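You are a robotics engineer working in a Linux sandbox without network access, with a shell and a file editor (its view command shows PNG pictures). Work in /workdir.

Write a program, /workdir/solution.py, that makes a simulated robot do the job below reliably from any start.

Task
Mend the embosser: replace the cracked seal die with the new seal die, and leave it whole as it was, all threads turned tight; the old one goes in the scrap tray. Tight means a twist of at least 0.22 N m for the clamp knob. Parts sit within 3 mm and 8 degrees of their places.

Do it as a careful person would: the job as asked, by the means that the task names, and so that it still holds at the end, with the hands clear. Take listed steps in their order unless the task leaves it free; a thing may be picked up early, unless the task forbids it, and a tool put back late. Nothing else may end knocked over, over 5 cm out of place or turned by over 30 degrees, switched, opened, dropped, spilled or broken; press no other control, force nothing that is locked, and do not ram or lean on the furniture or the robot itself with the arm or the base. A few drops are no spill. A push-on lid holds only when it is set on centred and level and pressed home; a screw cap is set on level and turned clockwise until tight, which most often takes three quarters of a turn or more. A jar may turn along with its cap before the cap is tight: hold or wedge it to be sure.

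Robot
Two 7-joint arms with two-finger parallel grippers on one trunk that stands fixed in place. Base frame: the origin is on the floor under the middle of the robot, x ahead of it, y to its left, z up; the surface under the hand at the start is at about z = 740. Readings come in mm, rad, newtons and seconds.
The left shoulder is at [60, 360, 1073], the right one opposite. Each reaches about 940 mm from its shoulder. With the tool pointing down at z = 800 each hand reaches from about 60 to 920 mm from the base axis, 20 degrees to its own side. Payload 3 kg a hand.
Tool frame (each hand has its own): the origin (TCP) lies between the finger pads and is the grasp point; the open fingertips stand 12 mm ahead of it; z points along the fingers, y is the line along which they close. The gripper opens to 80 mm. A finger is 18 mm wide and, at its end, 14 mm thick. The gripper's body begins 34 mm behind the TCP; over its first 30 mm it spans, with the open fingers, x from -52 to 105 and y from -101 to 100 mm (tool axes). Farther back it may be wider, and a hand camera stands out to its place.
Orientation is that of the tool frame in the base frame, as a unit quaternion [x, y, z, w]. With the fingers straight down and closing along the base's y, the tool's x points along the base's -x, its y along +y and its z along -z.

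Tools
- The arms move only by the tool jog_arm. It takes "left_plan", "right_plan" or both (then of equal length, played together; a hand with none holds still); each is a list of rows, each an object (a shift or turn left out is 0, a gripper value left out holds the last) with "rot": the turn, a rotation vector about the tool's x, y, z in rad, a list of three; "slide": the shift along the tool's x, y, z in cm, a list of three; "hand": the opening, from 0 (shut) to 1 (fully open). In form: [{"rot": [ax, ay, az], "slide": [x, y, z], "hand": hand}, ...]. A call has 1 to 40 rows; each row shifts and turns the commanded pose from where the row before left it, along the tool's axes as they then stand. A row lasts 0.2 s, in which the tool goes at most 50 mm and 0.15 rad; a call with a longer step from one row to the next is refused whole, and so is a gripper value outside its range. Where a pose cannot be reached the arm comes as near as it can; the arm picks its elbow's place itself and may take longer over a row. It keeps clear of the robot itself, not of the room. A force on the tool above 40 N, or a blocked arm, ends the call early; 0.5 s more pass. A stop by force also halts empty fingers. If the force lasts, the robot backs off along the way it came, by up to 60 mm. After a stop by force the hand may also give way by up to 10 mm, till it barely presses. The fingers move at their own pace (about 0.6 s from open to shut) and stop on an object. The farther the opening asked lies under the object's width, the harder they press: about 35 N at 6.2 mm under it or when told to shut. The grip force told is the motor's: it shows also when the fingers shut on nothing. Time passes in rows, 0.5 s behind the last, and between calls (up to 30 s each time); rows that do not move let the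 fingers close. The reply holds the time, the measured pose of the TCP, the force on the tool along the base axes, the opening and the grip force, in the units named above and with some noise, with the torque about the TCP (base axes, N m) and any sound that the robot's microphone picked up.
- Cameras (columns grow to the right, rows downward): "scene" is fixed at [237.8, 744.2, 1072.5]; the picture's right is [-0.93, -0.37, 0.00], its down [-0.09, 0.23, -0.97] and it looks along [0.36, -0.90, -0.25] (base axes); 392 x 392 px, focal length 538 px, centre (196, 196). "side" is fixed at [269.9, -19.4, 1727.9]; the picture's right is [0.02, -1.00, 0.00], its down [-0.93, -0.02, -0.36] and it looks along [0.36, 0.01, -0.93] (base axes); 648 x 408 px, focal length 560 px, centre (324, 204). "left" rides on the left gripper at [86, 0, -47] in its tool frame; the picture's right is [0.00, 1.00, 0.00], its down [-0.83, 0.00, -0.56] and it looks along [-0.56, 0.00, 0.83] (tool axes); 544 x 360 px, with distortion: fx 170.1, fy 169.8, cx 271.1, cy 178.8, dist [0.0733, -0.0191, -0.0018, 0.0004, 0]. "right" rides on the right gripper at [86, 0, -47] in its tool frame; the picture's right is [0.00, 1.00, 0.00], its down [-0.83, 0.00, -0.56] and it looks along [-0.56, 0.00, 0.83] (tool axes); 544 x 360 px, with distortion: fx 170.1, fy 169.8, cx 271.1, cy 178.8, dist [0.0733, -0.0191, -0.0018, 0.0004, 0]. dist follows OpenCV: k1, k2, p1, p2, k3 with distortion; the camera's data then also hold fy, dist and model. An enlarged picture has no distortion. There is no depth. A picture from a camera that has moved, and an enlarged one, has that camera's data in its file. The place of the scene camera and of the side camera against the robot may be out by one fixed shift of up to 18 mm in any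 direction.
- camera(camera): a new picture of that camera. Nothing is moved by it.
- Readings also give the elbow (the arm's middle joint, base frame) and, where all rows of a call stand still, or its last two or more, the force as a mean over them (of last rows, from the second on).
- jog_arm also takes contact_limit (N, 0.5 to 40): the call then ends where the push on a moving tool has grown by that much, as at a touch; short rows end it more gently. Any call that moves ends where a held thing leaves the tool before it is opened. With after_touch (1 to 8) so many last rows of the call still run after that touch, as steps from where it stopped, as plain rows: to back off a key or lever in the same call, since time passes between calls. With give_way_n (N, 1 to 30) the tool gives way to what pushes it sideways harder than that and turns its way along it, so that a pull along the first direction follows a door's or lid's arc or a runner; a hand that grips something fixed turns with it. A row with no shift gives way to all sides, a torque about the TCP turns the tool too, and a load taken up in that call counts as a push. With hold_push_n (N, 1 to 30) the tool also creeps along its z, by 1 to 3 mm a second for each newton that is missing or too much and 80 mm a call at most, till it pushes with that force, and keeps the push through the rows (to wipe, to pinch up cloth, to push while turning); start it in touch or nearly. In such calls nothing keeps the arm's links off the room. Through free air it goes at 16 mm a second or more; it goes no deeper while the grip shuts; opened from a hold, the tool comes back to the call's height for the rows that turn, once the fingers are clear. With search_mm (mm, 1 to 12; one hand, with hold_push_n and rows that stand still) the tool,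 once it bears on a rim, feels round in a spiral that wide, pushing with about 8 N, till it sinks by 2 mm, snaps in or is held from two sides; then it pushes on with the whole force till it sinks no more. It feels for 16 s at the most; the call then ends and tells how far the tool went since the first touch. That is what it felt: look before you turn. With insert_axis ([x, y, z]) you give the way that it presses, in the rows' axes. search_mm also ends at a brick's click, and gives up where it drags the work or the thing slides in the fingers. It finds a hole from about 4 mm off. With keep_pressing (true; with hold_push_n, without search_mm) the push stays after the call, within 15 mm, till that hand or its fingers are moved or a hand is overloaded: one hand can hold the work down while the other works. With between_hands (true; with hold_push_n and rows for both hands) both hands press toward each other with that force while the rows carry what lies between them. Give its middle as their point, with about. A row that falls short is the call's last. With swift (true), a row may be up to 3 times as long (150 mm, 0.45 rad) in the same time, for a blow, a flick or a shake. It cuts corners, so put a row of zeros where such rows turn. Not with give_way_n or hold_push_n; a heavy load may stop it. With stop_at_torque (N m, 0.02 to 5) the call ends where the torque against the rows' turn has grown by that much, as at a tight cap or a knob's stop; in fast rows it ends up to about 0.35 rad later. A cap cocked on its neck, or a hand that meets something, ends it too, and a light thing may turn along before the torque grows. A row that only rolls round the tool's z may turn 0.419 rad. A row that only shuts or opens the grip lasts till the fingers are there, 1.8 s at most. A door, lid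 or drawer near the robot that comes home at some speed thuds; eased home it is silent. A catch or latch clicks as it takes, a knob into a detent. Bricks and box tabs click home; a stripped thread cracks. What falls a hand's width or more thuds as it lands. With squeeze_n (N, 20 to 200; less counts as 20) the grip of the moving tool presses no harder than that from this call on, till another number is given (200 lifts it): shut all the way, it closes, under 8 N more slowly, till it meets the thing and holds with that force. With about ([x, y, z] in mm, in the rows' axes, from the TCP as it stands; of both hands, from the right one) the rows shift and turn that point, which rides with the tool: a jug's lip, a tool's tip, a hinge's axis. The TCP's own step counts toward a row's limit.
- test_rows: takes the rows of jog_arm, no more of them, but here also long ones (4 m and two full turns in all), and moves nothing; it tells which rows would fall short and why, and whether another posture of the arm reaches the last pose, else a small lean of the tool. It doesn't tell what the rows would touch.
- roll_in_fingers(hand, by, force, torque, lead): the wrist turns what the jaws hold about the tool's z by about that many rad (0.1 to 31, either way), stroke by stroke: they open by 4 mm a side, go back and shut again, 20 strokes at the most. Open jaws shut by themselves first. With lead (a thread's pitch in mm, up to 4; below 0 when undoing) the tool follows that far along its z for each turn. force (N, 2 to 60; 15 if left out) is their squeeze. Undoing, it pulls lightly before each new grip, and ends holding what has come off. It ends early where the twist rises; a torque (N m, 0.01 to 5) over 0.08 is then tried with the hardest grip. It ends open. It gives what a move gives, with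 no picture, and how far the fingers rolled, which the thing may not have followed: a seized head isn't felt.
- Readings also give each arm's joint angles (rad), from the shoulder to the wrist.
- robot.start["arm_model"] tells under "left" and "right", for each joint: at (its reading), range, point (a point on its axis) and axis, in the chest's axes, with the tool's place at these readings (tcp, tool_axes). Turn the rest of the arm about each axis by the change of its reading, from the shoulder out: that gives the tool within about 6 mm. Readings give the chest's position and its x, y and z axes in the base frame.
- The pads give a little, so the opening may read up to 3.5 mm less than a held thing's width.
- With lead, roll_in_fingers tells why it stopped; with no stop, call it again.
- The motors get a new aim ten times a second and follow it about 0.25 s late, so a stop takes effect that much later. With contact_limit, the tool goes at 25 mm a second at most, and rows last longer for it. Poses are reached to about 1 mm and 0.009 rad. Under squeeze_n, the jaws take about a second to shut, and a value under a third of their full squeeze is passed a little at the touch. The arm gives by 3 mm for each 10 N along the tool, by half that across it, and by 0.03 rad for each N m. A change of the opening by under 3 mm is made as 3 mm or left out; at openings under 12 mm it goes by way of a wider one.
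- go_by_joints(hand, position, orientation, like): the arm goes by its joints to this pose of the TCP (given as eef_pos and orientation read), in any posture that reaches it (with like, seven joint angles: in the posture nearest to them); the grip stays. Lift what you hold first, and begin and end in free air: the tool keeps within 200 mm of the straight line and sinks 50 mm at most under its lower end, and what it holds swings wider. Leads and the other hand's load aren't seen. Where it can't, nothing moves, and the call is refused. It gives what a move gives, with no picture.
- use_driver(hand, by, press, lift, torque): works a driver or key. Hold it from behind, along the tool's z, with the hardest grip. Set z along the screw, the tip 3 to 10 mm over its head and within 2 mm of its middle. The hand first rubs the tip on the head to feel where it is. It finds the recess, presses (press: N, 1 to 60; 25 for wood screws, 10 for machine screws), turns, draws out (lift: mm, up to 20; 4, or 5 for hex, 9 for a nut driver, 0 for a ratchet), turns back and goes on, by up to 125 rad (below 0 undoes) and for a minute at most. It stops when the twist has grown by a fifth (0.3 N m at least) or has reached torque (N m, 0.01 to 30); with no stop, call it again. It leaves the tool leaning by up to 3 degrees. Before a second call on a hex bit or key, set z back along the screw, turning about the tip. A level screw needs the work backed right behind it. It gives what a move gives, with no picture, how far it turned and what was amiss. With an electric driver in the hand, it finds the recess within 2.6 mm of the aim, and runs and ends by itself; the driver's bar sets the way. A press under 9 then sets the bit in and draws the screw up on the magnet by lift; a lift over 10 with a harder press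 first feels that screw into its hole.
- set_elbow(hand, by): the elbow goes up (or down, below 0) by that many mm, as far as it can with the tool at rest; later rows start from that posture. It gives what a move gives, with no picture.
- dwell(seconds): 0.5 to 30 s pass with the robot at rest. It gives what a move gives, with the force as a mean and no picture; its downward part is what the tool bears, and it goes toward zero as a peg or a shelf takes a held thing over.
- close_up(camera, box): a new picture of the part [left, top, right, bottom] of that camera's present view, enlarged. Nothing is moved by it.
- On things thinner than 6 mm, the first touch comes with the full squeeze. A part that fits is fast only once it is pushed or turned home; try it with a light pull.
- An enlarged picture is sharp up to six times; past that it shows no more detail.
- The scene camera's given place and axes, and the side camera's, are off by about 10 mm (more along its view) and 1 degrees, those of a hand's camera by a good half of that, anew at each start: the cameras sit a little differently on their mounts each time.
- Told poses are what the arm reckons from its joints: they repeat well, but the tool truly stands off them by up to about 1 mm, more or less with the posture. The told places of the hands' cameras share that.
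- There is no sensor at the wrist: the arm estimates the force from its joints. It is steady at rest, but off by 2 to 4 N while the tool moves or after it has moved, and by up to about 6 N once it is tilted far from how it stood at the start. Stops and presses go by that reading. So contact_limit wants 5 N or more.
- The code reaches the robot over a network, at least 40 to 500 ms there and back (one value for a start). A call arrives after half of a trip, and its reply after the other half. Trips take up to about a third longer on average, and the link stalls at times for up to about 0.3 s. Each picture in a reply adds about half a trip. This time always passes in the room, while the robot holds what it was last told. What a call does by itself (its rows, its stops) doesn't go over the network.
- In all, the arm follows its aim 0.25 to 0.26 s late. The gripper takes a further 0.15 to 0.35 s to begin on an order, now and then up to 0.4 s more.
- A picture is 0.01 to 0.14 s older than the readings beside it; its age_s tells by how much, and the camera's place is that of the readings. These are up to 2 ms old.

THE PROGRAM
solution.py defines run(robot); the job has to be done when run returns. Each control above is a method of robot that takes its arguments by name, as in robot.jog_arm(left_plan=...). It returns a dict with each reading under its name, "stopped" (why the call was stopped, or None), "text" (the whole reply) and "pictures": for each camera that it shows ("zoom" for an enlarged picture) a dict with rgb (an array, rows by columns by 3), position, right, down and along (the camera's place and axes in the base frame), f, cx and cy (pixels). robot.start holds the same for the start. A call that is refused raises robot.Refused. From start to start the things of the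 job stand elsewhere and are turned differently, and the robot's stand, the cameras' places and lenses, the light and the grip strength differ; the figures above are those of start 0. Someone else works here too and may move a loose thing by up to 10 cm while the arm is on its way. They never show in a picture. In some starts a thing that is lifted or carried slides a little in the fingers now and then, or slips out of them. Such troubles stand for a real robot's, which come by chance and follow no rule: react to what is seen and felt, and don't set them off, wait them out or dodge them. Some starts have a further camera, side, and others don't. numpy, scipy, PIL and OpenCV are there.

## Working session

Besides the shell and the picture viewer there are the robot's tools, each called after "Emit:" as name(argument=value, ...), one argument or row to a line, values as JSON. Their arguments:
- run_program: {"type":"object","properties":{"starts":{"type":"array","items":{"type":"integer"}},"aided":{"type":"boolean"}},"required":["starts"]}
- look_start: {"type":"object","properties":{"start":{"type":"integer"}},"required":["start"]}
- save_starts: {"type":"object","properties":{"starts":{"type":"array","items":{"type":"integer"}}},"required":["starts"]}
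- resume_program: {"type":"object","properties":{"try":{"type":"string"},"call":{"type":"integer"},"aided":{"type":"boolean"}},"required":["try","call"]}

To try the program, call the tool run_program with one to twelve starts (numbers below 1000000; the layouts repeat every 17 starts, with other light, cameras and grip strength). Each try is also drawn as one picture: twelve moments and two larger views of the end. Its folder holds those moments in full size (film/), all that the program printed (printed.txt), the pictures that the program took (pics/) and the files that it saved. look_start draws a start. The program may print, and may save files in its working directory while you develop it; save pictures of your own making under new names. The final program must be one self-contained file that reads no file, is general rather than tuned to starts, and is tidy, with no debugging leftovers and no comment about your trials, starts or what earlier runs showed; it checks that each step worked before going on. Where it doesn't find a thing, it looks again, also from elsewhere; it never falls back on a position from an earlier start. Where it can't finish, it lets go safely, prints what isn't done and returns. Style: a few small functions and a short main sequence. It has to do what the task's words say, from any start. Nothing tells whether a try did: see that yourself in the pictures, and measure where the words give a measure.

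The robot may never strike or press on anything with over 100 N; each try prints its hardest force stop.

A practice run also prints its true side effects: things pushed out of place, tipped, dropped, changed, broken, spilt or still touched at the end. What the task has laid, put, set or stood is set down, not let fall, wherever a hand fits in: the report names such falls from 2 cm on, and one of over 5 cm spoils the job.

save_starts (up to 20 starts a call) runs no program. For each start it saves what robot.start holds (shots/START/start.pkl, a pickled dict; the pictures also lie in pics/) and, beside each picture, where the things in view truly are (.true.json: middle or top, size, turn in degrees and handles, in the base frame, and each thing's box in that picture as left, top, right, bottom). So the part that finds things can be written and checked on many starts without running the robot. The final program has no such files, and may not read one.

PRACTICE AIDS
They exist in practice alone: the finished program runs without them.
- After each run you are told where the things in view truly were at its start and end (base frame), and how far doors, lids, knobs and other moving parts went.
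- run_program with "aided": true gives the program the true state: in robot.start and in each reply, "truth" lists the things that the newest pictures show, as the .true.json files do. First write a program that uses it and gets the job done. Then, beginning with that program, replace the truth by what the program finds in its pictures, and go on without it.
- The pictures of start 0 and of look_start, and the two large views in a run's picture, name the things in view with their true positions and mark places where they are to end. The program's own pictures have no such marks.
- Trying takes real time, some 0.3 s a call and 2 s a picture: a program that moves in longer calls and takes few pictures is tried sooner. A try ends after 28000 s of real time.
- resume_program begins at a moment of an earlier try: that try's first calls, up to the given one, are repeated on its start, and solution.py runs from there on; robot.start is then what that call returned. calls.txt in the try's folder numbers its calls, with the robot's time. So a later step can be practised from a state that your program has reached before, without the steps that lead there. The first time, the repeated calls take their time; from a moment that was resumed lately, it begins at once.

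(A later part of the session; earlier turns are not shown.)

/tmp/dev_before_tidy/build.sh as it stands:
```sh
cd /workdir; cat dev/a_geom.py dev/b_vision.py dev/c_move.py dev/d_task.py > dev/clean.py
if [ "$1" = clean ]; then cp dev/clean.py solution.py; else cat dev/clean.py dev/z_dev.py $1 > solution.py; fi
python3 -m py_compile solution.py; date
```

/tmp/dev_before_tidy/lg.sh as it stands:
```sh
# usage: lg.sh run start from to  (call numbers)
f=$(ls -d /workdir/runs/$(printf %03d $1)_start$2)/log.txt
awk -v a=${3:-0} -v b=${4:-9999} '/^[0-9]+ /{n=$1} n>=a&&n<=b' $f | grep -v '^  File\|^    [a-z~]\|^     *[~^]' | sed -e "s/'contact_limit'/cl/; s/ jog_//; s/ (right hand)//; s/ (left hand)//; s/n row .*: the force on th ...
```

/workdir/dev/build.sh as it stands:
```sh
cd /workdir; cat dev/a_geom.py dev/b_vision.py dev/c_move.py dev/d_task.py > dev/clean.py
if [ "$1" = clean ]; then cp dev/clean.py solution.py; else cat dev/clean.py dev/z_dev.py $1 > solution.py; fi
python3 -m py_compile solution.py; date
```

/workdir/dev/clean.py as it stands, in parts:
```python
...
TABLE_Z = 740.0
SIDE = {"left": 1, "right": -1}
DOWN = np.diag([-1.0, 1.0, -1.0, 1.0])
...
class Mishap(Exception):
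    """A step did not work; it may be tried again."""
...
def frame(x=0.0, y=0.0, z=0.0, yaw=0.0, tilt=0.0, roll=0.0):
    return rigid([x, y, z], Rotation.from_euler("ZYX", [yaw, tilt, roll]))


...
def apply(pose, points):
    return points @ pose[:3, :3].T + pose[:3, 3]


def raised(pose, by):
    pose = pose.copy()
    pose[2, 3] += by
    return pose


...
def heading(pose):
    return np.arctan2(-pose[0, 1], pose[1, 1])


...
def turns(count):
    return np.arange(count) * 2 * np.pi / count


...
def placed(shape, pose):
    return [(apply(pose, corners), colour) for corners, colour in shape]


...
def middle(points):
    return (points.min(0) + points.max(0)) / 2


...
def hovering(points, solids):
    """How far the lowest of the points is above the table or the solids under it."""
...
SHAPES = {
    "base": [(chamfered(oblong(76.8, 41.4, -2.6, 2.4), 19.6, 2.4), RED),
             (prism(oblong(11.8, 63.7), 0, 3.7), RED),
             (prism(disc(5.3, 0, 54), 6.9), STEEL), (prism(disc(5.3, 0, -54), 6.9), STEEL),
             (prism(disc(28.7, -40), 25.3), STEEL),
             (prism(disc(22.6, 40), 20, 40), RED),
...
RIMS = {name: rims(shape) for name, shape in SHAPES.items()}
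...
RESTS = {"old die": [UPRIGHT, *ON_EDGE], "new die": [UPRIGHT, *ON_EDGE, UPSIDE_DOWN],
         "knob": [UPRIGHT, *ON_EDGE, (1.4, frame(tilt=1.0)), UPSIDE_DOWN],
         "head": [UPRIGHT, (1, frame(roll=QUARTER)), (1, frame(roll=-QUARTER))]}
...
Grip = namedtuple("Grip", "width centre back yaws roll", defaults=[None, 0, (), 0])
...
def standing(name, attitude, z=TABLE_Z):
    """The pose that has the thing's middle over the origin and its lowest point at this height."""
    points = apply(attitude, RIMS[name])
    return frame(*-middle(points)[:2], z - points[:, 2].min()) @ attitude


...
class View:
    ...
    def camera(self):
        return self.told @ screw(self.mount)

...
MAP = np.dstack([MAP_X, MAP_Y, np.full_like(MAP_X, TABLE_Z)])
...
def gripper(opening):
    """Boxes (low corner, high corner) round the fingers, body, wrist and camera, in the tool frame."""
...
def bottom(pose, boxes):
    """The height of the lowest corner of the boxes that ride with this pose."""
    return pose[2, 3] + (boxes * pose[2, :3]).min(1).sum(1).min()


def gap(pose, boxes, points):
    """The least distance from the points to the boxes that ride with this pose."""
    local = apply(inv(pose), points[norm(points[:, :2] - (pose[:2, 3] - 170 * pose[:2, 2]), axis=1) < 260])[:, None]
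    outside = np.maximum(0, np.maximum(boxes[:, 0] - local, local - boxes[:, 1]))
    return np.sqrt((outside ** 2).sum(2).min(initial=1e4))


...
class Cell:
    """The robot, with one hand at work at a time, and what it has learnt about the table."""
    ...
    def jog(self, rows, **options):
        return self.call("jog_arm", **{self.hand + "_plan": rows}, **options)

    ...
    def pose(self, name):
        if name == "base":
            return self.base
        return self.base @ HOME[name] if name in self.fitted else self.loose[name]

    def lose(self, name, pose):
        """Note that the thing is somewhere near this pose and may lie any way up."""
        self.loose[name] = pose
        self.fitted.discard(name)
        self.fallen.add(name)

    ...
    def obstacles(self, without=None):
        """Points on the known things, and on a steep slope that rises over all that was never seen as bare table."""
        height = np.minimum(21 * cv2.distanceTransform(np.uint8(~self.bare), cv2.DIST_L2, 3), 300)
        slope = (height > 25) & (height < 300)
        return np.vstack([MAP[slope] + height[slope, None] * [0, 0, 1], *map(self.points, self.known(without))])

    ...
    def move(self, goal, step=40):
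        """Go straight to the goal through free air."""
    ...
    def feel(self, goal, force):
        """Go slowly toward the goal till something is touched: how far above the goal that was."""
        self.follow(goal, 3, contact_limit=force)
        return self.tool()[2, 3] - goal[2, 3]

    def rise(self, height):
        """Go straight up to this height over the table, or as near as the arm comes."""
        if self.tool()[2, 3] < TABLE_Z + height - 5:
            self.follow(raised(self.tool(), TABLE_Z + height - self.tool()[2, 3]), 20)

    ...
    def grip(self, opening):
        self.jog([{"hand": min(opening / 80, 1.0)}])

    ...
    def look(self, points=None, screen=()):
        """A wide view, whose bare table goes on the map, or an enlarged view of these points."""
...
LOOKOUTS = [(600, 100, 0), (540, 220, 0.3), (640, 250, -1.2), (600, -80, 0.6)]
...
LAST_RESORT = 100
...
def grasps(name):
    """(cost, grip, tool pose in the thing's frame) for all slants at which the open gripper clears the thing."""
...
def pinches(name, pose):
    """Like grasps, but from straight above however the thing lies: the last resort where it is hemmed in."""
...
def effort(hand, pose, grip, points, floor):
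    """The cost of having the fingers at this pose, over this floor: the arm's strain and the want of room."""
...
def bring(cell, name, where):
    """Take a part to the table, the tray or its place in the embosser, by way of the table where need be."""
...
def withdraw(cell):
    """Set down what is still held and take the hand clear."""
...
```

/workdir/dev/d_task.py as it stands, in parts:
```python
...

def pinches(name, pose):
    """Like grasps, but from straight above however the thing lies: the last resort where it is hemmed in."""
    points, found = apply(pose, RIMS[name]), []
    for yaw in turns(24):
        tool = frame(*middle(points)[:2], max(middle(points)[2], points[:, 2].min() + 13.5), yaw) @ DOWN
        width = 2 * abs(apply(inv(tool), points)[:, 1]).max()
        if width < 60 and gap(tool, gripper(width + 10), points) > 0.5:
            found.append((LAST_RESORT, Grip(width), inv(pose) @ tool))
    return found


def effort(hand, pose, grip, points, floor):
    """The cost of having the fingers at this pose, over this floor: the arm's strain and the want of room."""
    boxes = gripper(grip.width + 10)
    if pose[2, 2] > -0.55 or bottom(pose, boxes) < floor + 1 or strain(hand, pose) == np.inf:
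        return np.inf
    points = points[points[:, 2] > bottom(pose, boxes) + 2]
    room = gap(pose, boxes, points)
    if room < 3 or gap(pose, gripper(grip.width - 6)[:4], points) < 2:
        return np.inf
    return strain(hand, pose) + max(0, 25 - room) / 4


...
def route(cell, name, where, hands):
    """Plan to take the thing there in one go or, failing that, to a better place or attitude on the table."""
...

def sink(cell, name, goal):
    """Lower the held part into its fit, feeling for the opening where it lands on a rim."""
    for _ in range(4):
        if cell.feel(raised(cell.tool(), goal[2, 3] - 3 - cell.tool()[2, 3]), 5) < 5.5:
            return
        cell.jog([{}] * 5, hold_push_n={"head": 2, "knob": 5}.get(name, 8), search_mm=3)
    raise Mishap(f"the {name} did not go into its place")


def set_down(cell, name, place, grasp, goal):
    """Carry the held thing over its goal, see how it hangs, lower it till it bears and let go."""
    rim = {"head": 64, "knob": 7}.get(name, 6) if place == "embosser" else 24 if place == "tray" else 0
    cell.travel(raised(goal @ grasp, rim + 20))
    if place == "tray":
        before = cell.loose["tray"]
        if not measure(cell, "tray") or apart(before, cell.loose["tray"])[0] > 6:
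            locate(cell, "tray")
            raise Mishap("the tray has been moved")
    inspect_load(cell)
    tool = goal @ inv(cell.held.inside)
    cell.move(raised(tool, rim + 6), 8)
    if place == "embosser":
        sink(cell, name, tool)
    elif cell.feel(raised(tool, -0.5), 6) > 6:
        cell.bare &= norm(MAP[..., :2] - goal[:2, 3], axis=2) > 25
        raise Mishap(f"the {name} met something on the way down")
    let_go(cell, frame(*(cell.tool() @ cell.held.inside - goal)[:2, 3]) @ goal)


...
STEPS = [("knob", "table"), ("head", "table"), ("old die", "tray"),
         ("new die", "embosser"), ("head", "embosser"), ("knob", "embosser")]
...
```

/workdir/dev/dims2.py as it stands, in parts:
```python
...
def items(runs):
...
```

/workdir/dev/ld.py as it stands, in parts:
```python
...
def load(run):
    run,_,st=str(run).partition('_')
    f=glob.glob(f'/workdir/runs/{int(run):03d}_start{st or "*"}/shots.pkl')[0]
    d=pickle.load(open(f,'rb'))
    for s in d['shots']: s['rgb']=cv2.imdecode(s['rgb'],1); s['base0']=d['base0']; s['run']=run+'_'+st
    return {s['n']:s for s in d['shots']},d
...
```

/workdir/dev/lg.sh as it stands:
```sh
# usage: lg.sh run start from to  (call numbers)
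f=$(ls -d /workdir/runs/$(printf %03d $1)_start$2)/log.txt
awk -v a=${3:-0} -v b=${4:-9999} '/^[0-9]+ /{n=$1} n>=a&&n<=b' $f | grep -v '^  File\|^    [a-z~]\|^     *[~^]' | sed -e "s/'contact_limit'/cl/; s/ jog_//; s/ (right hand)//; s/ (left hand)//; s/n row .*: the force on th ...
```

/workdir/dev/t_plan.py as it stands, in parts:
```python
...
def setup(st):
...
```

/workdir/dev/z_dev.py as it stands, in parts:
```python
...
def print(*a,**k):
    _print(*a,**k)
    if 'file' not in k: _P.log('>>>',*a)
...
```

```bash
cd /workdir && cat dev/t_plan.py; cat dev/ld.py
```

```text
# offline planner test with a kinematic stand-in for the robot
import pickle,sys,time,json,glob
sys.path.insert(0,'/workdir/dev')
import clean as C
from clean import *
TN={'base':'embosser head','new die':'seal die','tray':'scrap tray'}
def setup(st):
    class R: start=pickle.load(open(f'/workdir/shots/{st}/start.pkl','rb'))
    T={}
    for f in glob.glob(f'/workdir/shots/{st}/pics/*.true.json'):
        j=json.load(open(f)); j=j['things'] if isinstance(j,dict) else j
        for t in j:
            if 'centre' in t: T[t['name']]=t
    c=Cell(R())
    c.call=lambda control,**a:{'pictures':R.start['pictures']}
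    survey(c,['base','tray','new die'])
    P={n:frame(*T[t]['centre'][:2],740,np.radians(T[t]['yaw']+90)) for n,t in TN.items()}
    c.base=P.pop('base'); c.loose=P
    return c
def do(c,name,where,out,n=8):
    for k in range(n):
        t0=time.time(); c.setbacks=k
        place,hand,grip,grasp,goal=route(c,name,where,SIDE); c.hand=hand
        pts=c.obstacles(without=name); a=c.pose(name)@grasp; b=goal@grasp
        sl=lambda p:180-np.degrees(lean(p))
        out.append('%s>%s %s(%d,%d)[%.0f/%.0f]%s%s'%(name[0],place[:2],hand[0].upper(),*goal[:2,3],effort(hand,a,grip,pts,700),effort(hand,b,grip,pts,700),
            ' slant %.0f/%.0f g%d lean %.0f'%(sl(a),sl(b),[g is grip for g in GRIPS[name]].index(True),np.degrees(lean(goal))) if max(sl(a),sl(b))>3 or grip is not GRIPS[name][0] else '', ' %.0fs'%(time.time()-t0) if time.time()-t0>2 else ''))
        c.fitted.discard(name); c.loose.pop(name,None)
        if place=='embosser': c.fitted.add(name)
        else:
            if place=='table':   # it settles into the nearest rest
                for _,att in RESTS[name]:
                    up=goal[:3,:3]@att[2,:3]
                    if up[2]>0.9:
                        ax=np.cross(up,[0,0,1]); r=rigid([0,0,0],Rotation.from_rotvec(ax/max(norm(ax),1e-9)*np.arccos(min(1,up[2]))))
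                        m=middle(apply(goal,RIMS[name])); g=goal.copy(); g[:3,3]=0
                        goal=frame(*m[:2])@standing(name,r@g); break
            c.loose[name]=goal
        if place==where and (where!='table' or lean(goal)<0.1): return True
if __name__=='__main__':
  for st in map(int,sys.argv[1:] or range(17)):
    c=setup(st); out=[]; t0=time.time()
    try:
        for name,where in STEPS: do(c,name,where,out)
    except Mishap as m: out.append('!!'+str(m))
    print(st,np.round(c.base[:2,3]),' '.join(out),'%.0fs'%(time.time()-t0))
import pickle,sys,time,glob
sys.path.insert(0,'/workdir/dev')
from clean import *
from mont import mont
TN={'base':'embosser head','head':'embosser head','knob':'clamp knob','old die':'cracked seal die','new die':'seal die','tray':'scrap tray'}
def load(run):
    run,_,st=str(run).partition('_')
    f=glob.glob(f'/workdir/runs/{int(run):03d}_start{st or "*"}/shots.pkl')[0]
    d=pickle.load(open(f,'rb'))
    for s in d['shots']: s['rgb']=cv2.imdecode(s['rgb'],1); s['base0']=d['base0']; s['run']=run+'_'+st
    return {s['n']:s for s in d['shots']},d
def true(s,name):
    t=s['truth'].get(TN[name])
    if name=='base': t=s['base0']
    if t is None: return None
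    p=frame(*t['centre'],np.radians(t['yaw']+90))
    return p@frame(-2.5 if 'die' in name else 0,0,{'base':-66,'head':-26,'knob':-12,'tray':-14}.get(name,-8),np.pi/8 if name=='knob' else 0)
def undist(s):
    rgb=s['rgb']; f=s['f']
    if 'dist' in s:
        lens = np.array([[f, 0, s["cx"]], [0, s["fy"], s["cy"]], [0, 0, 1]]); plain = np.array([[f, 0, s["cx"]], [0, f, s["cy"]], [0, 0, 1]])
        rgb=cv2.remap(rgb,*cv2.initUndistortRectifyMap(lens,np.array(s["dist"],float),None,plain,rgb.shape[1::-1],cv2.CV_32FC1),cv2.INTER_LINEAR)
    return rgb.copy()
def overlay(s,v,shape,reach=None,k=1):
    im=cv2.resize(undist(s),None,fx=k,fy=k,interpolation=cv2.INTER_CUBIC)
    pts,nm,_=outline(v,shape)
    for p in v.pixels(pts): cv2.circle(im,tuple(np.int32(np.round(((p+.5)*k-.5)*16))),16,(0,255,255),-1,shift=4)
    if reach:
        _,_,px,seen=edges(v,shape,reach)
        for p in px[seen]: cv2.circle(im,tuple(np.int32(np.round(((p+.5)*k-.5)*16))),16,(255,0,255),-1,shift=4)
    cv2.putText(im,f"{s['run']}:{s['n']}",(3,14),0,0.5,(255,255,0),1)
    return im
def assembly(fitted): return SHAPES["base"] + [solid for name in sorted(fitted) for solid in placed(SHAPES[name], HOME[name])]
if __name__=='__main__':
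    S,_=load(sys.argv[1]); ims=[]
    for n in sys.argv[2:]:
        i=S[int(n)]['rgb'].copy(); cv2.putText(i,n,(3,14),0,0.5,(255,255,0),1); ims.append(i)
    mont(ims,'/tmp/m.png',3)
```

```bash
cd /workdir && cat > dev/t_near.py <<'EOF'
# offline: can a part that has fallen right beside / onto the embosser be picked?
import sys; sys.path.insert(0,'/workdir/dev')
from t_plan import *
import copy, warnings; warnings.simplefilter('ignore')
def dense(shape,step=3):
    pts=[]
    for corners,_ in shape:
        h=ConvexHull(corners)
        lo,hi=corners.min(0),corners.max(0)
        g=np.stack(np.meshgrid(*[np.arange(a,b+1e-6,step) for a,b in zip(lo,hi)],indexing='ij'),-1).reshape(-1,3)
        pts.append(g[(g@h.equations[:,:3].T+h.equations[:,3]<=1e-6).all(1)])
    return np.vstack(pts)
def cases(seed,n):
    rng=np.random.default_rng(seed); out=[]
    for name,fitteds in (('knob',[{'old die','head'}]),('new die',[set()]),('head',[{'new die'}])):
        for r,(rank,att) in enumerate(RESTS[name]):
            k=0
            while k<n:
                base=frame(rng.choice([630,680,730]),rng.choice([-150,-100,-50,0,50]),740)
                xy=base[:2,3]+rng.uniform(-1,1,2)*([130,110] if name!='head' else [170,150]); yaw=rng.uniform(-3.14,3.14)
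                p=frame(*xy,0,yaw)@standing(name,att)
                sol=placed(SHAPES['base'],base); P=apply(p,RIMS[name])
                h=hovering(P,sol)
                if h<-0.1: continue
                o=apply(base,RIMS['base'])
                d=norm(o[:,None,:2]-P[None,:,:2],axis=2).min()
                if d>14: continue
                out.append((name,r,fitteds[0],base,p)); k+=1
    return out
def cell_for(name,fitted,base,p):
    class R: start={}
    c=Cell(R()); c.hand='right'; c.base=base; c.fitted=set(fitted); c.loose={name:p,'tray':frame(base[0,3],base[1,3]+280,740)}
    c.bare=(MAP[...,0]>330)&(MAP[...,0]<900)&(abs(MAP[...,1])<450)
    return c
def pickable(c,name,cands):
    pts=c.obstacles(without=name); pose=c.pose(name); floor=c.points(name)[:,2].min()
    return any(effort(h,pose@g,grip,pts,floor)<np.inf for _,grip,g in cands for h in SIDE)
def pinches2(name,pose,tilts,rolls=(0,),ups=(0,)):
    points, found = apply(pose, RIMS[name]), []
    for yaw,tilt,roll,up in product(turns(24),tilts,rolls,ups):
        tool = frame(*middle(points), yaw, tilt, roll) @ DOWN
        width = 2 * abs(apply(inv(tool), points)[:, 1]).max()
        short=points[:, 2].min()+1.5-bottom(tool,gripper(width+10))
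        tool=tool@frame(z=max(short,0)/tool[2,2]-up)
        if width < 60 and gap(tool, gripper(width + 10), points) > 0.5:
            found.append((LAST_RESORT, Grip(width), inv(pose) @ tool))
    return found
if __name__=='__main__':
    res={}
    for name,r,fitted,base,p in cases(int(sys.argv[1]),int(sys.argv[2])):
        c=cell_for(name,fitted,base,p)
        if pickable(c,name,grasps(name)): k='grasp'
        elif pickable(c,name,pinches(name,p)): k='pinch'
        elif pickable(c,name,pinches2(name,p,(-.26,.26))): k='t15'
        elif pickable(c,name,pinches2(name,p,(-.52,.52))): k='t30'
        elif pickable(c,name,pinches2(name,p,(-.78,.78))): k='t45'
        elif pickable(c,name,pinches2(name,p,(0,-.26,.26,-.52,.52),ups=(7,))): k='up'
        elif pickable(c,name,pinches2(name,p,(0,-.26,.26,-.52,.52),(-.26,.26),ups=(0,7))): k='roll'
        else: k='none'
        if k not in('grasp','pinch'): print(name,r,k,np.round(base[:2,3]),np.round(middle(c.points(name))[:2]-base[:2,3]),round(np.degrees(heading(p))),flush=True)
        res.setdefault((name,r),{}).setdefault(k,0); res[name,r][k]+=1
    for k,v in res.items(): print(k,v)
EOF
time python3 dev/t_near.py 1 30
```

```text
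knob 0 t45 [680.   0.] [92. 20.] -86
knob 0 t45 [ 680. -100.] [ 97. -18.] -150
knob 1 t15 [ 630. -100.] [-100.  -15.] 110
knob 1 t15 [730. -50.] [-103.    8.] 45
knob 1 t15 [630.  50.] [-70.  65.] 51
knob 1 t15 [ 680. -100.] [-39. -69.] 165
knob 1 t15 [730.   0.] [-98.  37.] 56
knob 1 t15 [ 680. -150.] [-102.    4.] -89
knob 1 t45 [ 730. -100.] [ 96. -19.] -127
knob 1 t45 [ 730. -150.] [ 37. -60.] 164
knob 1 t45 [ 730. -100.] [ 99. -36.] -13
knob 1 t15 [630. -50.] [-45.  64.] -160
knob 1 t15 [730.   0.] [-38.  70.] -131
knob 1 t15 [630.  50.] [-48. -64.] -4
knob 1 t15 [680. -50.] [-33.  71.] 163
knob 1 t45 [680.  50.] [100.  12.] 85
knob 1 t45 [630.   0.] [21. 63.] 164
knob 1 t45 [730.   0.] [-25.  62.] 38
knob 1 t15 [730.  50.] [ 28. -66.] -55
knob 2 t45 [ 630. -150.] [92. 24.] 171
knob 2 t15 [ 680. -100.] [-70. -67.] -10
knob 2 none [730.  50.] [105.   2.] 30
knob 2 t15 [730. -50.] [48. 64.] 15
knob 2 t15 [630. -50.] [-106.   12.] -67
knob 2 t15 [ 630. -150.] [-91. -46.] -58
knob 2 t45 [ 730. -100.] [65. 61.] -174
knob 2 t15 [ 630. -150.] [-102.  -34.] -52
knob 2 t15 [630.  50.] [103. -14.] -26
knob 2 t15 [680.  50.] [97. 33.] 8
knob 2 t45 [730.   0.] [36. 64.] 57
knob 2 t15 [630.  50.] [ 58. -60.] -11
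knob 2 t15 [ 680. -150.] [ 98. -35.] 53
knob 2 t45 [680.   0.] [100.   5.] 41
knob 2 t15 [ 630. -100.] [ 45. -64.] 4
knob 2 t45 [680.  50.] [ 90. -47.] 165
knob 2 t45 [ 730. -150.] [ 94. -19.] 127
knob 2 t15 [ 730. -100.] [-50. -72.] -12
knob 2 t45 [630.  50.] [ 28. -63.] 111
knob 2 t15 [ 630. -150.] [ 36. -66.] -59
knob 3 t15 [730.  50.] [-105.  -16.] 97
knob 3 t15 [730.   0.] [ 50. -71.] -170
knob 3 none [730. -50.] [105.   3.] -60
knob 3 t30 [ 630. -100.] [23. 66.] -54
knob 3 t15 [630.   0.] [ 70. -62.] -156
knob 3 t45 [ 730. -100.] [93. 43.] 156
knob 4 t45 [ 680. -100.] [101.  -6.] -163
knob 4 t30 [630.  50.] [-37. -64.] 56
knob 4 t45 [ 730. -100.] [103. -34.] -60
knob 4 t45 [730. -50.] [-47. -59.] 162
knob 4 none [ 730. -100.] [105.  18.] -119
new die 0 t45 [680.   0.] [93. -8.] 9
new die 0 t45 [730.   0.] [104.   3.] 45
new die 0 t45 [730.  50.] [ 95. -62.] -114
new die 0 t45 [680.   0.] [105.  33.] 65
new die 1 t45 [680.   0.] [101.  20.] -97
new die 1 roll [ 730. -100.] [105.   2.] -105
new die 1 t45 [680. -50.] [101. -12.] 131
new die 1 t45 [730.   0.] [101.  44.] -15
new die 2 t15 [730. -50.] [81. 63.] 149
new die 2 none [730. -50.] [105.   9.] -104
new die 2 t15 [ 730. -100.] [102.  36.] 81
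new die 3 t45 [680. -50.] [100.   3.] 98
head 0 up [680.   0.] [79. 78.] 175
head 0 none [680.   0.] [114. -14.] 73
head 0 none [630.  50.] [70. 44.] 128
head 0 none [730.   0.] [  31. -105.] -12
head 1 none [730. -50.] [113.  95.] 98
head 1 none [730. -50.] [ 50. 106.] -177
head 1 none [730.  50.] [147.  27.] -48
head 1 none [ 630. -100.] [ 88. -76.] -142
head 1 none [730. -50.] [110. -49.] -146
head 1 none [730.   0.] [ 73. -52.] -177
head 1 none [680.   0.] [121.  43.] 140
head 2 none [680. -50.] [145.  11.] 49
head 2 none [730.   0.] [141.  26.] 68
head 2 none [730.  50.] [149.  38.] -143
head 2 none [730. -50.] [ 87. -67.] -138
head 2 none [ 730. -100.] [-106.   49.] 46
head 2 none [730. -50.] [141. -30.] 0
('knob', 0) {'grasp': 28, 't45': 2}
('knob', 1) {'pinch': 3, 't15': 11, 'grasp': 10, 't45': 6}
('knob', 2) {'t45': 7, 't15': 12, 'none': 1, 'pinch': 5, 'grasp': 5}
('knob', 3) {'pinch': 5, 'grasp': 19, 't15': 3, 'none': 1, 't30': 1, 't45': 1}
('knob', 4) {'grasp': 25, 't45': 3, 't30': 1, 'none': 1}
('new die', 0) {'grasp': 26, 't45': 4}
('new die', 1) {'pinch': 7, 'grasp': 19, 't45': 3, 'roll': 1}
('new die', 2) {'grasp': 27, 't15': 2, 'none': 1}
('new die', 3) {'grasp': 29, 't45': 1}
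('head', 0) {'grasp': 25, 'pinch': 1, 'up': 1, 'none': 3}
('head', 1) {'grasp': 23, 'none': 7}
('head', 2) {'grasp': 24, 'none': 6}
real	0m12.176s
user	0m11.911s
sys	0m0.468s
```

```bash
cd /workdir && python3 - <<'EOF'
p='dev/d_task.py'; s=open(p).read()
old=s[s.index('def pinches'):s.index('def effort')]
new='''def pinches(name, pose):
    """Like grasps, but round the thing's middle however it lies: the last resort where it is hemmed in."""
    points, found = apply(pose, RIMS[name]), []
    for yaw, tilt in product(turns(24), np.linspace(-0.78, 0.78, 7)):
        tool = frame(*middle(points), yaw, tilt) @ DOWN
        tool = tool @ frame(z=max(0, points[:, 2].min() + 1.5 - bottom(tool, gripper(0)[:2])) / tool[2, 2])
        width = 2 * abs(apply(inv(tool), points)[:, 1]).max()
        if width < 60 and gap(tool, gripper(width + 10), points) > 0.5:
            found.append((LAST_RESORT, Grip(width), inv(pose) @ tool))
    return found


'''
s=s.replace(old,new)
old=s[s.index('def sink'):s.index('def set_down')]
new='''def sink(cell, name, goal):
    """Lower the held part into its fit, feeling for the opening where it lands on a rim."""
    for _ in range(4):
        if cell.feel(raised(cell.tool(), goal[2, 3] - 3 - cell.tool()[2, 3]), 5) < 5.5:
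            return
        felt = cell.jog([{}] * 5, hold_push_n={"head": 2, "knob": 5}.get(name, 8), search_mm=3)["stopped"]
        round_stud = name == "knob" and "held from two sides" in (felt or "")
        if cell.tool()[2, 3] - goal[2, 3] < (6 if round_stud else 2.5):
            return
    raise Mishap(f"the {name} did not go into its place")


'''
s=s.replace(old,new); open(p,'w').write(s)
p='dev/t_near.py'; s=open(p).read()
s=s.replace("bottom(tool,gripper(width+10))","bottom(tool,gripper(width+10)[:2])"); open(p,'w').write(s)
EOF
bash dev/build.sh clean; time python3 dev/t_near.py 1 30
```

```text
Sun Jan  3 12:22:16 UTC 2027
knob 0 roll [680.   0.] [92. 20.] -86
knob 0 roll [ 680. -100.] [ 97. -18.] -150
knob 1 none [ 730. -100.] [ 96. -19.] -127
knob 1 up [ 730. -150.] [ 37. -60.] 164
knob 1 roll [ 730. -100.] [ 99. -36.] -13
knob 1 roll [680.  50.] [100.  12.] 85
knob 1 up [630.   0.] [21. 63.] 164
knob 1 up [730.   0.] [-25.  62.] 38
knob 2 roll [ 630. -150.] [92. 24.] 171
knob 2 none [730.  50.] [105.   2.] 30
knob 2 roll [ 730. -100.] [65. 61.] -174
knob 2 up [730.   0.] [36. 64.] 57
knob 2 none [680.   0.] [100.   5.] 41
knob 2 roll [680.  50.] [ 90. -47.] 165
knob 2 none [ 730. -150.] [ 94. -19.] 127
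knob 2 up [630.  50.] [ 28. -63.] 111
knob 3 none [730. -50.] [105.   3.] -60
knob 3 none [ 730. -100.] [93. 43.] 156
knob 4 roll [ 680. -100.] [101.  -6.] -163
knob 4 roll [ 730. -100.] [103. -34.] -60
knob 4 up [730. -50.] [-47. -59.] 162
knob 4 none [ 730. -100.] [105.  18.] -119
new die 0 roll [680.   0.] [93. -8.] 9
new die 0 none [730.   0.] [104.   3.] 45
new die 0 roll [730.  50.] [ 95. -62.] -114
new die 0 up [680.   0.] [105.  33.] 65
new die 1 roll [680.   0.] [101.  20.] -97
new die 1 roll [ 730. -100.] [105.   2.] -105
new die 1 roll [680. -50.] [101. -12.] 131
new die 1 roll [730.   0.] [101.  44.] -15
new die 2 none [730. -50.] [105.   9.] -104
new die 3 roll [680. -50.] [100.   3.] 98
head 0 up [680.   0.] [79. 78.] 175
head 0 none [680.   0.] [114. -14.] 73
head 0 none [630.  50.] [70. 44.] 128
head 0 none [730.   0.] [  31. -105.] -12
head 1 none [730. -50.] [113.  95.] 98
head 1 none [730. -50.] [ 50. 106.] -177
head 1 none [730.  50.] [147.  27.] -48
head 1 none [ 630. -100.] [ 88. -76.] -142
head 1 none [730. -50.] [110. -49.] -146
head 1 none [730.   0.] [ 73. -52.] -177
head 1 none [680.   0.] [121.  43.] 140
head 2 none [680. -50.] [145.  11.] 49
head 2 none [730.   0.] [141.  26.] 68
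head 2 none [730.  50.] [149.  38.] -143
head 2 none [730. -50.] [ 87. -67.] -138
head 2 none [ 730. -100.] [-106.   49.] 46
head 2 none [730. -50.] [141. -30.] 0
('knob', 0) {'grasp': 28, 'roll': 2}
('knob', 1) {'pinch': 14, 'grasp': 10, 'none': 1, 'up': 3, 'roll': 2}
('knob', 2) {'roll': 3, 'pinch': 17, 'none': 3, 'up': 2, 'grasp': 5}
('knob', 3) {'pinch': 9, 'grasp': 19, 'none': 2}
('knob', 4) {'grasp': 25, 'roll': 2, 'pinch': 1, 'up': 1, 'none': 1}
('new die', 0) {'grasp': 26, 'roll': 2, 'none': 1, 'up': 1}
('new die', 1) {'pinch': 7, 'grasp': 19, 'roll': 4}
('new die', 2) {'grasp': 27, 'pinch': 2, 'none': 1}
('new die', 3) {'grasp': 29, 'roll': 1}
('head', 0) {'grasp': 25, 'pinch': 1, 'up': 1, 'none': 3}
('head', 1) {'grasp': 23, 'none': 7}
('head', 2) {'grasp': 24, 'none': 6}
real	0m16.966s
user	0m16.642s
sys	0m0.524s
```

```bash
cd /workdir && python3 - <<'EOF'
p='dev/d_task.py'; s=open(p).read()
old=s[s.index('def pinches'):s.index('def effort')]
new='''def pinches(name, pose):
    """Like grasps, but round the thing's middle however it lies: the last resort where it is hemmed in."""
    points, found = apply(pose, RIMS[name]), []
    for yaw, tilt, roll, clear in product(turns(24), (0, -0.26, 0.26, -0.52, 0.52), (0, -0.26, 0.26), (1.5, 8.5)):
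        tool = frame(*middle(points), yaw, tilt, roll) @ DOWN
        tool = tool @ frame(z=max(0, points[:, 2].min() + clear - bottom(tool, gripper(55)[:2])) / tool[2, 2])
        x, y, z = apply(inv(tool), points).T
        width, between_pads = 2 * abs(y).max(), np.ptp(y * (abs(x) < 12) * (z < 9))
        if width < min(60, between_pads + 14) and gap(tool, gripper(width + 10), points) > 0.5:
            found.append((LAST_RESORT + clear + 30 * abs(roll), Grip(width), inv(pose) @ tool))
    return found


'''
s=s.replace(old,new); open(p,'w').write(s)
EOF
bash dev/build.sh clean; time python3 dev/t_near.py 1 30 | tail -40
cat > /tmp/t.py <<'EOF'
import sys; sys.path.insert(0,'/workdir/dev')
from t_near import *
M,base,p,bare=pickle.load(open('/tmp/M150.pkl','rb'))
c=cell_for('knob',{'new die','head'},base,p); c.bare=bare
out=[]; t=time.time(); print(do(c,'knob','embosser',out) if 0 else '',out)
r=route(c,'knob','embosser',SIDE); print(time.time()-t,r[:3]); T=p@r[3]; print(np.round(T,2)); print(np.round(r[4],2)); print(np.round(r[4]@r[3],2))
c=setup(0)
for n,w in STEPS[:1]:
    t=time.time(); r=route(c,n,w,SIDE); print(time.time()-t)
EOF
python3 /tmp/t.py
```

```text
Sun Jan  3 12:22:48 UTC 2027
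knob 2 none [680.   0.] [100.   5.] 41
knob 2 none [ 730. -150.] [ 94. -19.] 127
knob 3 none [730. -50.] [105.   3.] -60
knob 3 none [ 730. -100.] [93. 43.] 156
knob 4 none [ 730. -100.] [105.  18.] -119
new die 0 roll [680.   0.] [93. -8.] 9
new die 0 none [730.   0.] [104.   3.] 45
new die 0 roll [730.  50.] [ 95. -62.] -114
new die 2 none [730. -50.] [105.   9.] -104
new die 3 roll [680. -50.] [100.   3.] 98
head 0 up [ 630. -150.] [-31.  80.] 19
head 0 up [680.   0.] [79. 78.] 175
head 0 none [680.   0.] [114. -14.] 73
head 0 none [630.  50.] [70. 44.] 128
head 0 none [730.   0.] [  31. -105.] -12
head 1 none [730. -50.] [113.  95.] 98
head 1 none [730. -50.] [ 50. 106.] -177
head 1 none [730.  50.] [147.  27.] -48
head 1 none [ 630. -100.] [ 88. -76.] -142
head 1 none [730. -50.] [110. -49.] -146
head 1 none [730.   0.] [ 73. -52.] -177
head 1 none [680.   0.] [121.  43.] 140
head 2 none [680. -50.] [145.  11.] 49
head 2 none [730.   0.] [141.  26.] 68
head 2 none [730.  50.] [149.  38.] -143
head 2 none [730. -50.] [ 87. -67.] -138
head 2 none [ 730. -100.] [-106.   49.] 46
head 2 none [730. -50.] [141. -30.] 0
('knob', 0) {'grasp': 28, 'pinch': 2}
('knob', 1) {'pinch': 19, 'grasp': 10, 'none': 1}
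('knob', 2) {'pinch': 22, 'none': 3, 'grasp': 5}
('knob', 3) {'pinch': 9, 'grasp': 19, 'none': 2}
('knob', 4) {'grasp': 25, 'pinch': 4, 'none': 1}
('new die', 0) {'grasp': 26, 'roll': 2, 'none': 1, 'pinch': 1}
('new die', 1) {'pinch': 11, 'grasp': 19}
('new die', 2) {'grasp': 27, 'pinch': 2, 'none': 1}
('new die', 3) {'grasp': 29, 'roll': 1}
('head', 0) {'grasp': 25, 'up': 2, 'none': 3}
('head', 1) {'grasp': 23, 'none': 7}
('head', 2) {'grasp': 24, 'none': 6}
 []
1.8309385776519775 ('table', 'left', Grip(width=np.float64(36.47149735332118), centre=None, back=0, yaws=(), roll=0))
[[ 0.0000e+00  1.0000e+00 -0.0000e+00  6.5709e+02]
 [ 9.7000e-01 -0.0000e+00 -2.6000e-01  6.6390e+01]
 [-2.6000e-01 -0.0000e+00 -9.7000e-01  7.6238e+02]
 [ 0.0000e+00  0.0000e+00  0.0000e+00  1.0000e+00]]
[[ 0.0000e+00 -7.1000e-01  7.1000e-01  5.4993e+02]
 [ 0.0000e+00  7.1000e-01  7.1000e-01 -2.6010e+02]
 [-1.0000e+00  0.0000e+00  0.0000e+00  7.5728e+02]
 [ 0.0000e+00  0.0000e+00  0.0000e+00  1.0000e+00]]
[[ 8.0000e-02  1.0000e+00 -2.0000e-02  5.6046e+02]
 [ 9.6000e-01 -8.0000e-02 -2.7000e-01 -2.4882e+02]
 [-2.7000e-01 -0.0000e+00 -9.6000e-01  7.6261e+02]
 [ 0.0000e+00  0.0000e+00  0.0000e+00  1.0000e+00]]
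0.4697761535644531
real	0m22.429s
user	0m22.055s
sys	0m0.580s
```

```bash
cd /workdir && sed -n 128,150p runs/048_start150/calls.txt | cut -c1-200; cat runs/048_start150/printed.txt | head -8
cat > dev/y_150.py <<'EOF'

# ---- practice only: takes up try 048_start150 at its last step
def _test(robot):
    cell=Cell(robot); cell.hand='right'
    robot.start=dict(robot.start); robot.start.update(robot._r.camera(camera='right'))
    robot.start['pictures']=dict(robot.start['pictures'],**robot._r.camera(camera='left')['pictures'])
    cell.mounts['right'][:]=[2.029,-1.110,-9.843,.008,.0042,-.0028]
    cell.base=cell.bases['right']=frame(629.7,-0.3,740)
    cell.fitted={'new die','head'}
    cell.loose={'tray':frame(625,280,740),'old die':frame(625,280,744)}
    cell.lose('knob',frame(657,65,740))
    cell.grip(46); cell.rise(280)
    for x,y,yaw in LOOKOUTS[:2]+LOOKOUTS[3:]:
        cell.move(frame(x,-y,TABLE_Z+290,-yaw,0.15)@DOWN); cell.look()
    for n in ('base','tray'):
        cell.bare |= (abs(MAP - middle(cell.points(n))) < np.ptp(cell.points(n), axis=0) / 2 + 25)[..., :2].all(2)
    try:
        bring(cell,'knob','embosser'); print('done')
    except (Mishap,Failure) as t: print('Stopped',t)
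    withdraw(cell)
EOF
bash dev/build.sh dev/y_150.py
```

```text
128 394.7 s close_up
129 395.7 s jog_arm
130 397.9 s jog_arm
131 399.7 s jog_arm
132 401.1 s jog_arm
133 402.9 s jog_arm
134 405.2 s jog_arm
135 406.7 s jog_arm
136 407.6 s jog_arm
137 408.6 s jog_arm
138 408.7 s camera
139 413.7 s jog_arm
140 413.8 s camera
141 421.9 s jog_arm
142 422.1 s close_up
143 426.1 s jog_arm
144 426.2 s close_up
145 430.2 s jog_arm
146 430.3 s close_up
147 433.1 s jog_arm
148 434.2 s jog_arm
149 434.3 s camera
150 437.9 s jog_arm
Trying again: the knob slipped out of the fingers
Trying again: the knob cannot be reached
Trying again: the knob cannot be reached
Trying again: the knob cannot be reached
Trying again: the knob could not be measured
Trying again: the knob cannot be reached
Trying again: the knob could not be measured
Trying again: the knob cannot be reached
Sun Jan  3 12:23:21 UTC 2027
```

Emit:
resume_program(
  try="048_start150",
  call=137,
  aided=true,
)

```text
start 150: the program ran to its end; ended at 1008 s after 220 calls; force stops 0; side effects: none; picture: runs/050_start150/film.png
truly, at the start (base frame, mm): seal die middle [517.0, -133.0, 748.0], turned 104.0 degrees; embosser head middle [630.0, 0.0, 806.0], turned -90.0 degrees; clamp knob middle [670.0, 0.0, 842.0], turned -90.0 degrees; cracked seal die middle [592.0, 0.0, 768.0], turned -90.0 degrees; scrap tray top [625.0, 280.0, 744.0], turned -90.0 degrees; embosser plunger middle [590.0, 0.0, 815.0], slid to -0.0 (shut 0.0, open 4.0); scrap tray middle [625.0, 280.0, 754.0], turned -90.0 degrees; leaflet middle [859.0, 22.0, 873.0], turned -81.0 degrees
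truly, at the end (base frame, mm): seal die middle [593.0, 0.0, 768.0], turned -94.0 degrees; embosser head middle [630.0, 0.0, 806.0], turned -90.0 degrees; clamp knob middle [670.0, 0.0, 842.0], turned 51.0 degrees; cracked seal die middle [628.0, 279.0, 752.0], turned -120.0 degrees; scrap tray top [625.0, 280.0, 744.0], turned -90.0 degrees; scrap tray middle [625.0, 280.0, 754.0], turned -90.0 degrees
truly, parts that move: embosser plunger slides from 0 (shut) to 4 (open) mm: -0 at the start, -0 to -0 on the way, -0 at the end
Trying again: the arm stopped short of its goal
done
```

```bash
cd /workdir && bash dev/lg.sh 50 150 0 999 200 | grep -v "camera\|close_up" | grep "route\|>>>\|examine\|load\|FIT\|seated\|TOUCH\|OOR\|roll" | head -70
```

```text
 examine False [0.29 0.3 0.34 0.29 0.3 0.34] knob at [652. 73.2 757.3] ypr [105. -90. 0.] MID [656.1 61.1 757.3] lean 90 TRUE [655.0 64.0 758.0] yaw -40.0 tilt 90 (n16) 0.7s
 examine True [0.82 0.82 0.82 0.82 0.71 0.41 0.41 0.36 'of 22'] knob at [647.4 54.4 756.4] ypr [-39.1 88.9 -88.6] MID [657. 65. 756.5] lean 90 TRUE [655.0 64.0 758.0] yaw -40.0 tilt 90 (n27) 1.7s
 route knob embosser -> table left grip w37 grasp yaw -179 lean 79 goal [ 550. -260. 757.] yaw 45 lean 90 1.8s
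 route knob embosser -> table left grip w37 grasp yaw -179 lean 79 goal [ 550. -260. 757.] yaw 45 lean 90 1.2s
 route knob embosser -> table left grip w36 grasp yaw -179 lean 79 goal [ 550. -260. 757.] yaw 45 lean 90 0.1s
 load [0.93 0.93 0.93 0.26 0.22] EXPECT knob at [ 548.3 -261.4 777.3] ypr [ -64.6 89.9 -109.6] MID [ 558.3 -251.3 777.3] lean 90 TRUE [556.0 -250.0 779.0] yaw -46.0 tilt 90 (n52) 
 FIT knob at [ 547.2 -258.8 778.1] ypr [44.3 89.7 -1. ] MID [ 557.2 -248.6 778.2] lean 90 TRUE [556.0 -250.0 779.0] yaw -46.0 tilt 90 (n52)
 examine True [0.96 0.96 0.95 0.95 0.95 0.95 0.51 0.51 'of 35'] knob at [ 550.8 -259.6 757.3] ypr [-154.3 89.7 162.1] MID [ 561.1 -249.6 757.2] lean 90 TRUE [559.0 -252.0 758.0] yaw -47.0 tilt 90 (n64
 route knob embosser -> table left grip w35 grasp yaw 180 lean 60 goal [ 556. -250. 743.] yaw 0 lean 15 1.5s
 route knob embosser -> table left grip w35 grasp yaw 180 lean 60 goal [ 556. -250. 743.] yaw 0 lean 15 0.8s
66 t544 l 14 [555.9 -232.6 835.9] yaw 180 F [-0.6 1.1 -0.3] Mz 0.0 op 47.2 0.1 q 0.7 1.4 0.6 -2.2 ['left OOR: row 7 (row 7: the arm is stretched; short by 3.0 mm and 0.052 rad)']
67 set_ t545 l {'by': 300} [555.6 -231.9 835.1] yaw 180 F [-0.8 0.6 0.3] Mz -0.02 op 47.2 0.0 q 0.6 1.4 0.6 -2.2 ['left OOR: row 1']
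68 t546 l 8 [555.7 -232.1 834.3] yaw -178 F [-0.9 -0.9 0.4] Mz -0.2 op 47.2 0.1 q 0.7 1.4 0.6 -2.2 ['left OOR: row 1 (row 1: the arm is stretched; short by 3.0 mm and 0.052 rad)']
69 set_ t547 l {'by': 300} [555.8 -231.8 834.1] yaw -178 F [-1.3 -1.0 1.4] Mz -0.21 op 47.2 0.1 q 0.6 1.4 0.6 -2.2 ['left OOR: row 1']
>>> Trying again: the arm stopped short of its goal
 examine True [0.96 0.96 0.96 0.96 0.95 0.95 0.95 0.95 'of 35'] knob at [ 550.6 -259.4 757.1] ypr [129.9 89.1 86.7] MID [ 560.9 -249.5 757.2] lean 90 TRUE [559.0 -252.0 758.0] yaw -47.0 tilt 90 (n79) 
 route knob embosser -> table right grip w35 grasp yaw -0 lean 90 goal [ 550. -260. 757.] yaw 45 lean 90 1.9s
 route knob embosser -> table right grip w35 grasp yaw -0 lean 90 goal [ 560. -262. 757.] yaw 90 lean 90 1.0s
 route knob embosser -> table right grip w35 grasp yaw -0 lean 90 goal [ 550. -260. 757.] yaw 45 lean 90 0.1s
 load [0.97 0.97 0.97 0.97 0.14] EXPECT knob at [ 550.4 -259.9 777.7] ypr [136.2 89.6 91.5] MID [ 560.5 -249.9 777.7] lean 90 TRUE [559.0 -252.0 778.0] yaw -46.0 tilt 90 (n91) 
 FIT knob at [ 550.1 -259.9 777.7] ypr [153.8 89.6 108.7] MID [ 560.2 -249.8 777.6] lean 90 TRUE [559.0 -252.0 778.0] yaw -46.0 tilt 90 (n91)
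 examine True [0.86 0.86 0.86 0.85 0.85 0.85 0.85 0.85 'of 35'] knob at [ 549.9 -260.6 757.1] ypr [-29.3 89.6 -72.7] MID [ 560.2 -250.7 757.1] lean 90 TRUE [559.0 -252.0 758.0] yaw -46.0 tilt 90 (n103
 route knob embosser -> table right grip w35 grasp yaw -0 lean 90 goal [ 560. -262. 757.] yaw 90 lean 90 1.9s
104 set_ t619 r {'by': 300} [597.1 -249.6 858.3] yaw 179 F [-4.6 1.6 0.8] Mz -0.06 op 45.9 0.0 q -0.1 0.4 0.3 -2.8 ['right OOR: row 1']
 route knob embosser -> table right grip w35 grasp yaw -0 lean 90 goal [ 570. -260. 757.] yaw 135 lean 90 0.9s
 route knob embosser -> table right grip w35 grasp yaw 0 lean 90 goal [ 550. -260. 757.] yaw 45 lean 90 0.1s
 load [0.87 0.87 0.87 0.87 0.13] EXPECT knob at [ 549.6 -260.8 777.2] ypr [143.9 89.8 98.9] MID [ 559.7 -250.7 777.2] lean 90 TRUE [559.0 -252.0 778.0] yaw -45.0 tilt 90 (n114) 
 FIT knob at [ 549.1 -261.1 777.6] ypr [-171.4 89.6 144.1] MID [ 559.2 -251.1 777.5] lean 90 TRUE [559.0 -252.0 778.0] yaw -45.0 tilt 90 (n114)
 examine True [0.91 0.91 0.91 0.91 0.9 0.9 0.9 0.9 'of 35'] knob at [ 551.2 -258.5 757.1] ypr [178.3 89.5 132.6] MID [ 561.2 -248.3 757. ] lean 90 TRUE [560.0 -250.0 758.0] yaw -45.0 tilt 90 (n126) 2.
 route knob embosser -> table right grip w35 grasp yaw -0 lean 90 goal [ 570. -260. 757.] yaw 135 lean 90 1.9s
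 route knob embosser -> table right grip w35 grasp yaw -0 lean 98 goal [ 630. -290. 757.] yaw 135 lean 90 1.0s
 route knob embosser -> table right grip w35 grasp yaw 0 lean 97 goal [ 550. -260. 757.] yaw 45 lean 90 0.1s
 load [0.75 0.75 0.91 0.74 0.28] EXPECT knob at [ 550.4 -260.2 777.1] ypr [ -4.2 89.8 -49.5] MID [ 560.4 -250.1 777.2] lean 90 TRUE [559.0 -252.0 778.0] yaw -45.0 tilt 89 (n136) 
 FIT knob at [ 549.8 -261.4 777.6] ypr [-26.1 89.8 -71.5] MID [ 559.8 -251.2 777.7] lean 90 TRUE [559.0 -252.0 778.0] yaw -45.0 tilt 89 (n136)
 examine True [0.91 0.91 0.91 0.91 0.91 0.9 0.9 0.9 'of 35'] knob at [ 551. -258.9 757. ] ypr [-34.2 89.8 -79.3] MID [ 561.1 -248.8 757.1] lean 90 TRUE [560.0 -250.0 758.0] yaw -45.0 tilt 90 (n148) 2.
 route knob embosser -> table right grip w35 grasp yaw -0 lean 83 goal [ 560. -292. 757.] yaw 90 lean 90 1.9s
 route knob embosser -> table right grip w35 grasp yaw -0 lean 98 goal [ 560. -292. 757.] yaw 90 lean 90 0.9s
 route knob embosser -> table right grip w35 grasp yaw -0 lean 97 goal [ 602. -280. 757.] yaw 180 lean 90 0.1s
 load [0.74 0.74 0.69 0.73 0.3] EXPECT knob at [ 602.1 -279.8 777.3] ypr [ 70.9 89.9 -109.3] MID [ 590.1 -279.9 777.3] lean 90 TRUE [590.0 -280.0 778.0] yaw 90.0 tilt 90 (n160) 
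 FIT knob at [ 598. -280.1 773.8] ypr [ 67. 89.9 -113.1] MID [ 586. -280.2 773.8] lean 90 TRUE [590.0 -280.0 778.0] yaw 90.0 tilt 90 (n160)
 examine True [0.94 0.93 0.93 0.93 0.93 0.93 0.93 0.93 'of 35'] knob at [ 602.4 -281.7 757.2] ypr [-113.8 89.9 66.4] MID [ 590.5 -281.7 757.2] lean 90 TRUE [590.0 -281.0 758.0] yaw 90.0 tilt 90 (n172)
 route knob embosser -> table right grip w35 grasp yaw 180 lean 60 goal [ 564. -250. 743.] yaw 180 lean 15 1.2s
 route knob embosser -> table right grip w35 grasp yaw 180 lean 60 goal [ 593. -283. 743.] yaw 135 lean 15 0.9s
 route knob embosser -> table right grip w35 grasp yaw 180 lean 60 goal [ 587. -277. 743.] yaw -45 lean 15 0.1s
 load [0.99 0.99 1.0 0.99 0.99] EXPECT knob at [ 586.9 -276.6 763. ] ypr [-44.7 14.9 0. ] MID [ 589.8 -279.4 775.1] lean 15 TRUE [589.0 -279.0 775.0] yaw -113.0 tilt 15 (n184) 
 FIT knob at [ 586.7 -277. 763.3] ypr [-44.7 14.9 0. ] MID [ 589.6 -279.9 775.4] lean 15 TRUE [589.0 -279.0 775.0] yaw -113.0 tilt 15 (n184)
 examine True [0.95 0.95 0.95 0.95 0.95 0.95 0.95 0.92 'of 35'] knob at [ 587.1 -275.7 739.3] ypr [-136.1 -0.8 1.2] ERR [ 0.1 -0.7 -0.7] -0.6 2.6s
 route knob embosser -> embosser right grip w35 grasp yaw 135 lean 0 goal [670. -0. 837.] yaw 22 lean 0 0.4s
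 route knob embosser -> embosser right grip w35 grasp yaw -90 lean 0 goal [670. -0. 837.] yaw 45 lean 0 0.3s
 route knob embosser -> embosser right grip w35 grasp yaw -90 lean 0 goal [670. -0. 837.] yaw 45 lean 0 0.0s
 load [0.85 0.83 0.88 0.84 0.84] EXPECT knob at [ 6.691e+02 -2.000e-01 8.639e+02] ypr [45.4 0.1 -0. ] ERR [ 1.1 0.8 -1.1] -0.1 
 FIT knob at [ 6.678e+02 -8.000e-01 8.647e+02] ypr [46.7 0. -0.2] ERR [-0.2 0.2 -0.3] 1.2
209 t820 r 6 {cl: 5} [670.4 -0.5 855.0] yaw -47 F [-2.9 0.9 0.2] Mz 0.11 op 35.0 43.7 q 0.3 0.8 0.3 1.5 TOUCH 
212 roll t888 r {'by': 31 'lead': 1.25 'force': 15 'torque': 0.35} [669.7 -0.3 852.8] yaw -88 F [-3.4 0.5 0.6] Mz -0.1 op 53.9 0.1 q 0.7 0.8 -0.2 2.0 ['fingers rolled: 16.406' 'strokes: 6']
213 roll t955 r {'by': 31 'lead': 1.25 'force': 15 'torque': 0.35} [670.1 -0.8 849.0] yaw -88 F [-2.6 1.3 2.2] Mz 0.0 op 53.1 0.1 q 0.7 0.8 -0.2 2.0 ['fingers rolled: 15.708' 'strokes: 6']
214 roll t1001 r {'by': 31 'lead': 1.25 'force': 15 'torque': 0.35} [670.1 0.2 848.0] yaw 27 F [-3.4 0.4 0.1] Mz -0.07 op 53.4 0.1 q 0.4 0.8 0.1 0.1 the twist at the wrist rose to the torque asked for
 seated True [0.83 0.53 0.85 0.86 0.59 0.82] knob at [668.3 -0.9 831.4] ypr [27.6 0. -0. ] ERR [-1.7 -0.9 1.4] -0.9 off [2.05 0.09]
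>>> done
```

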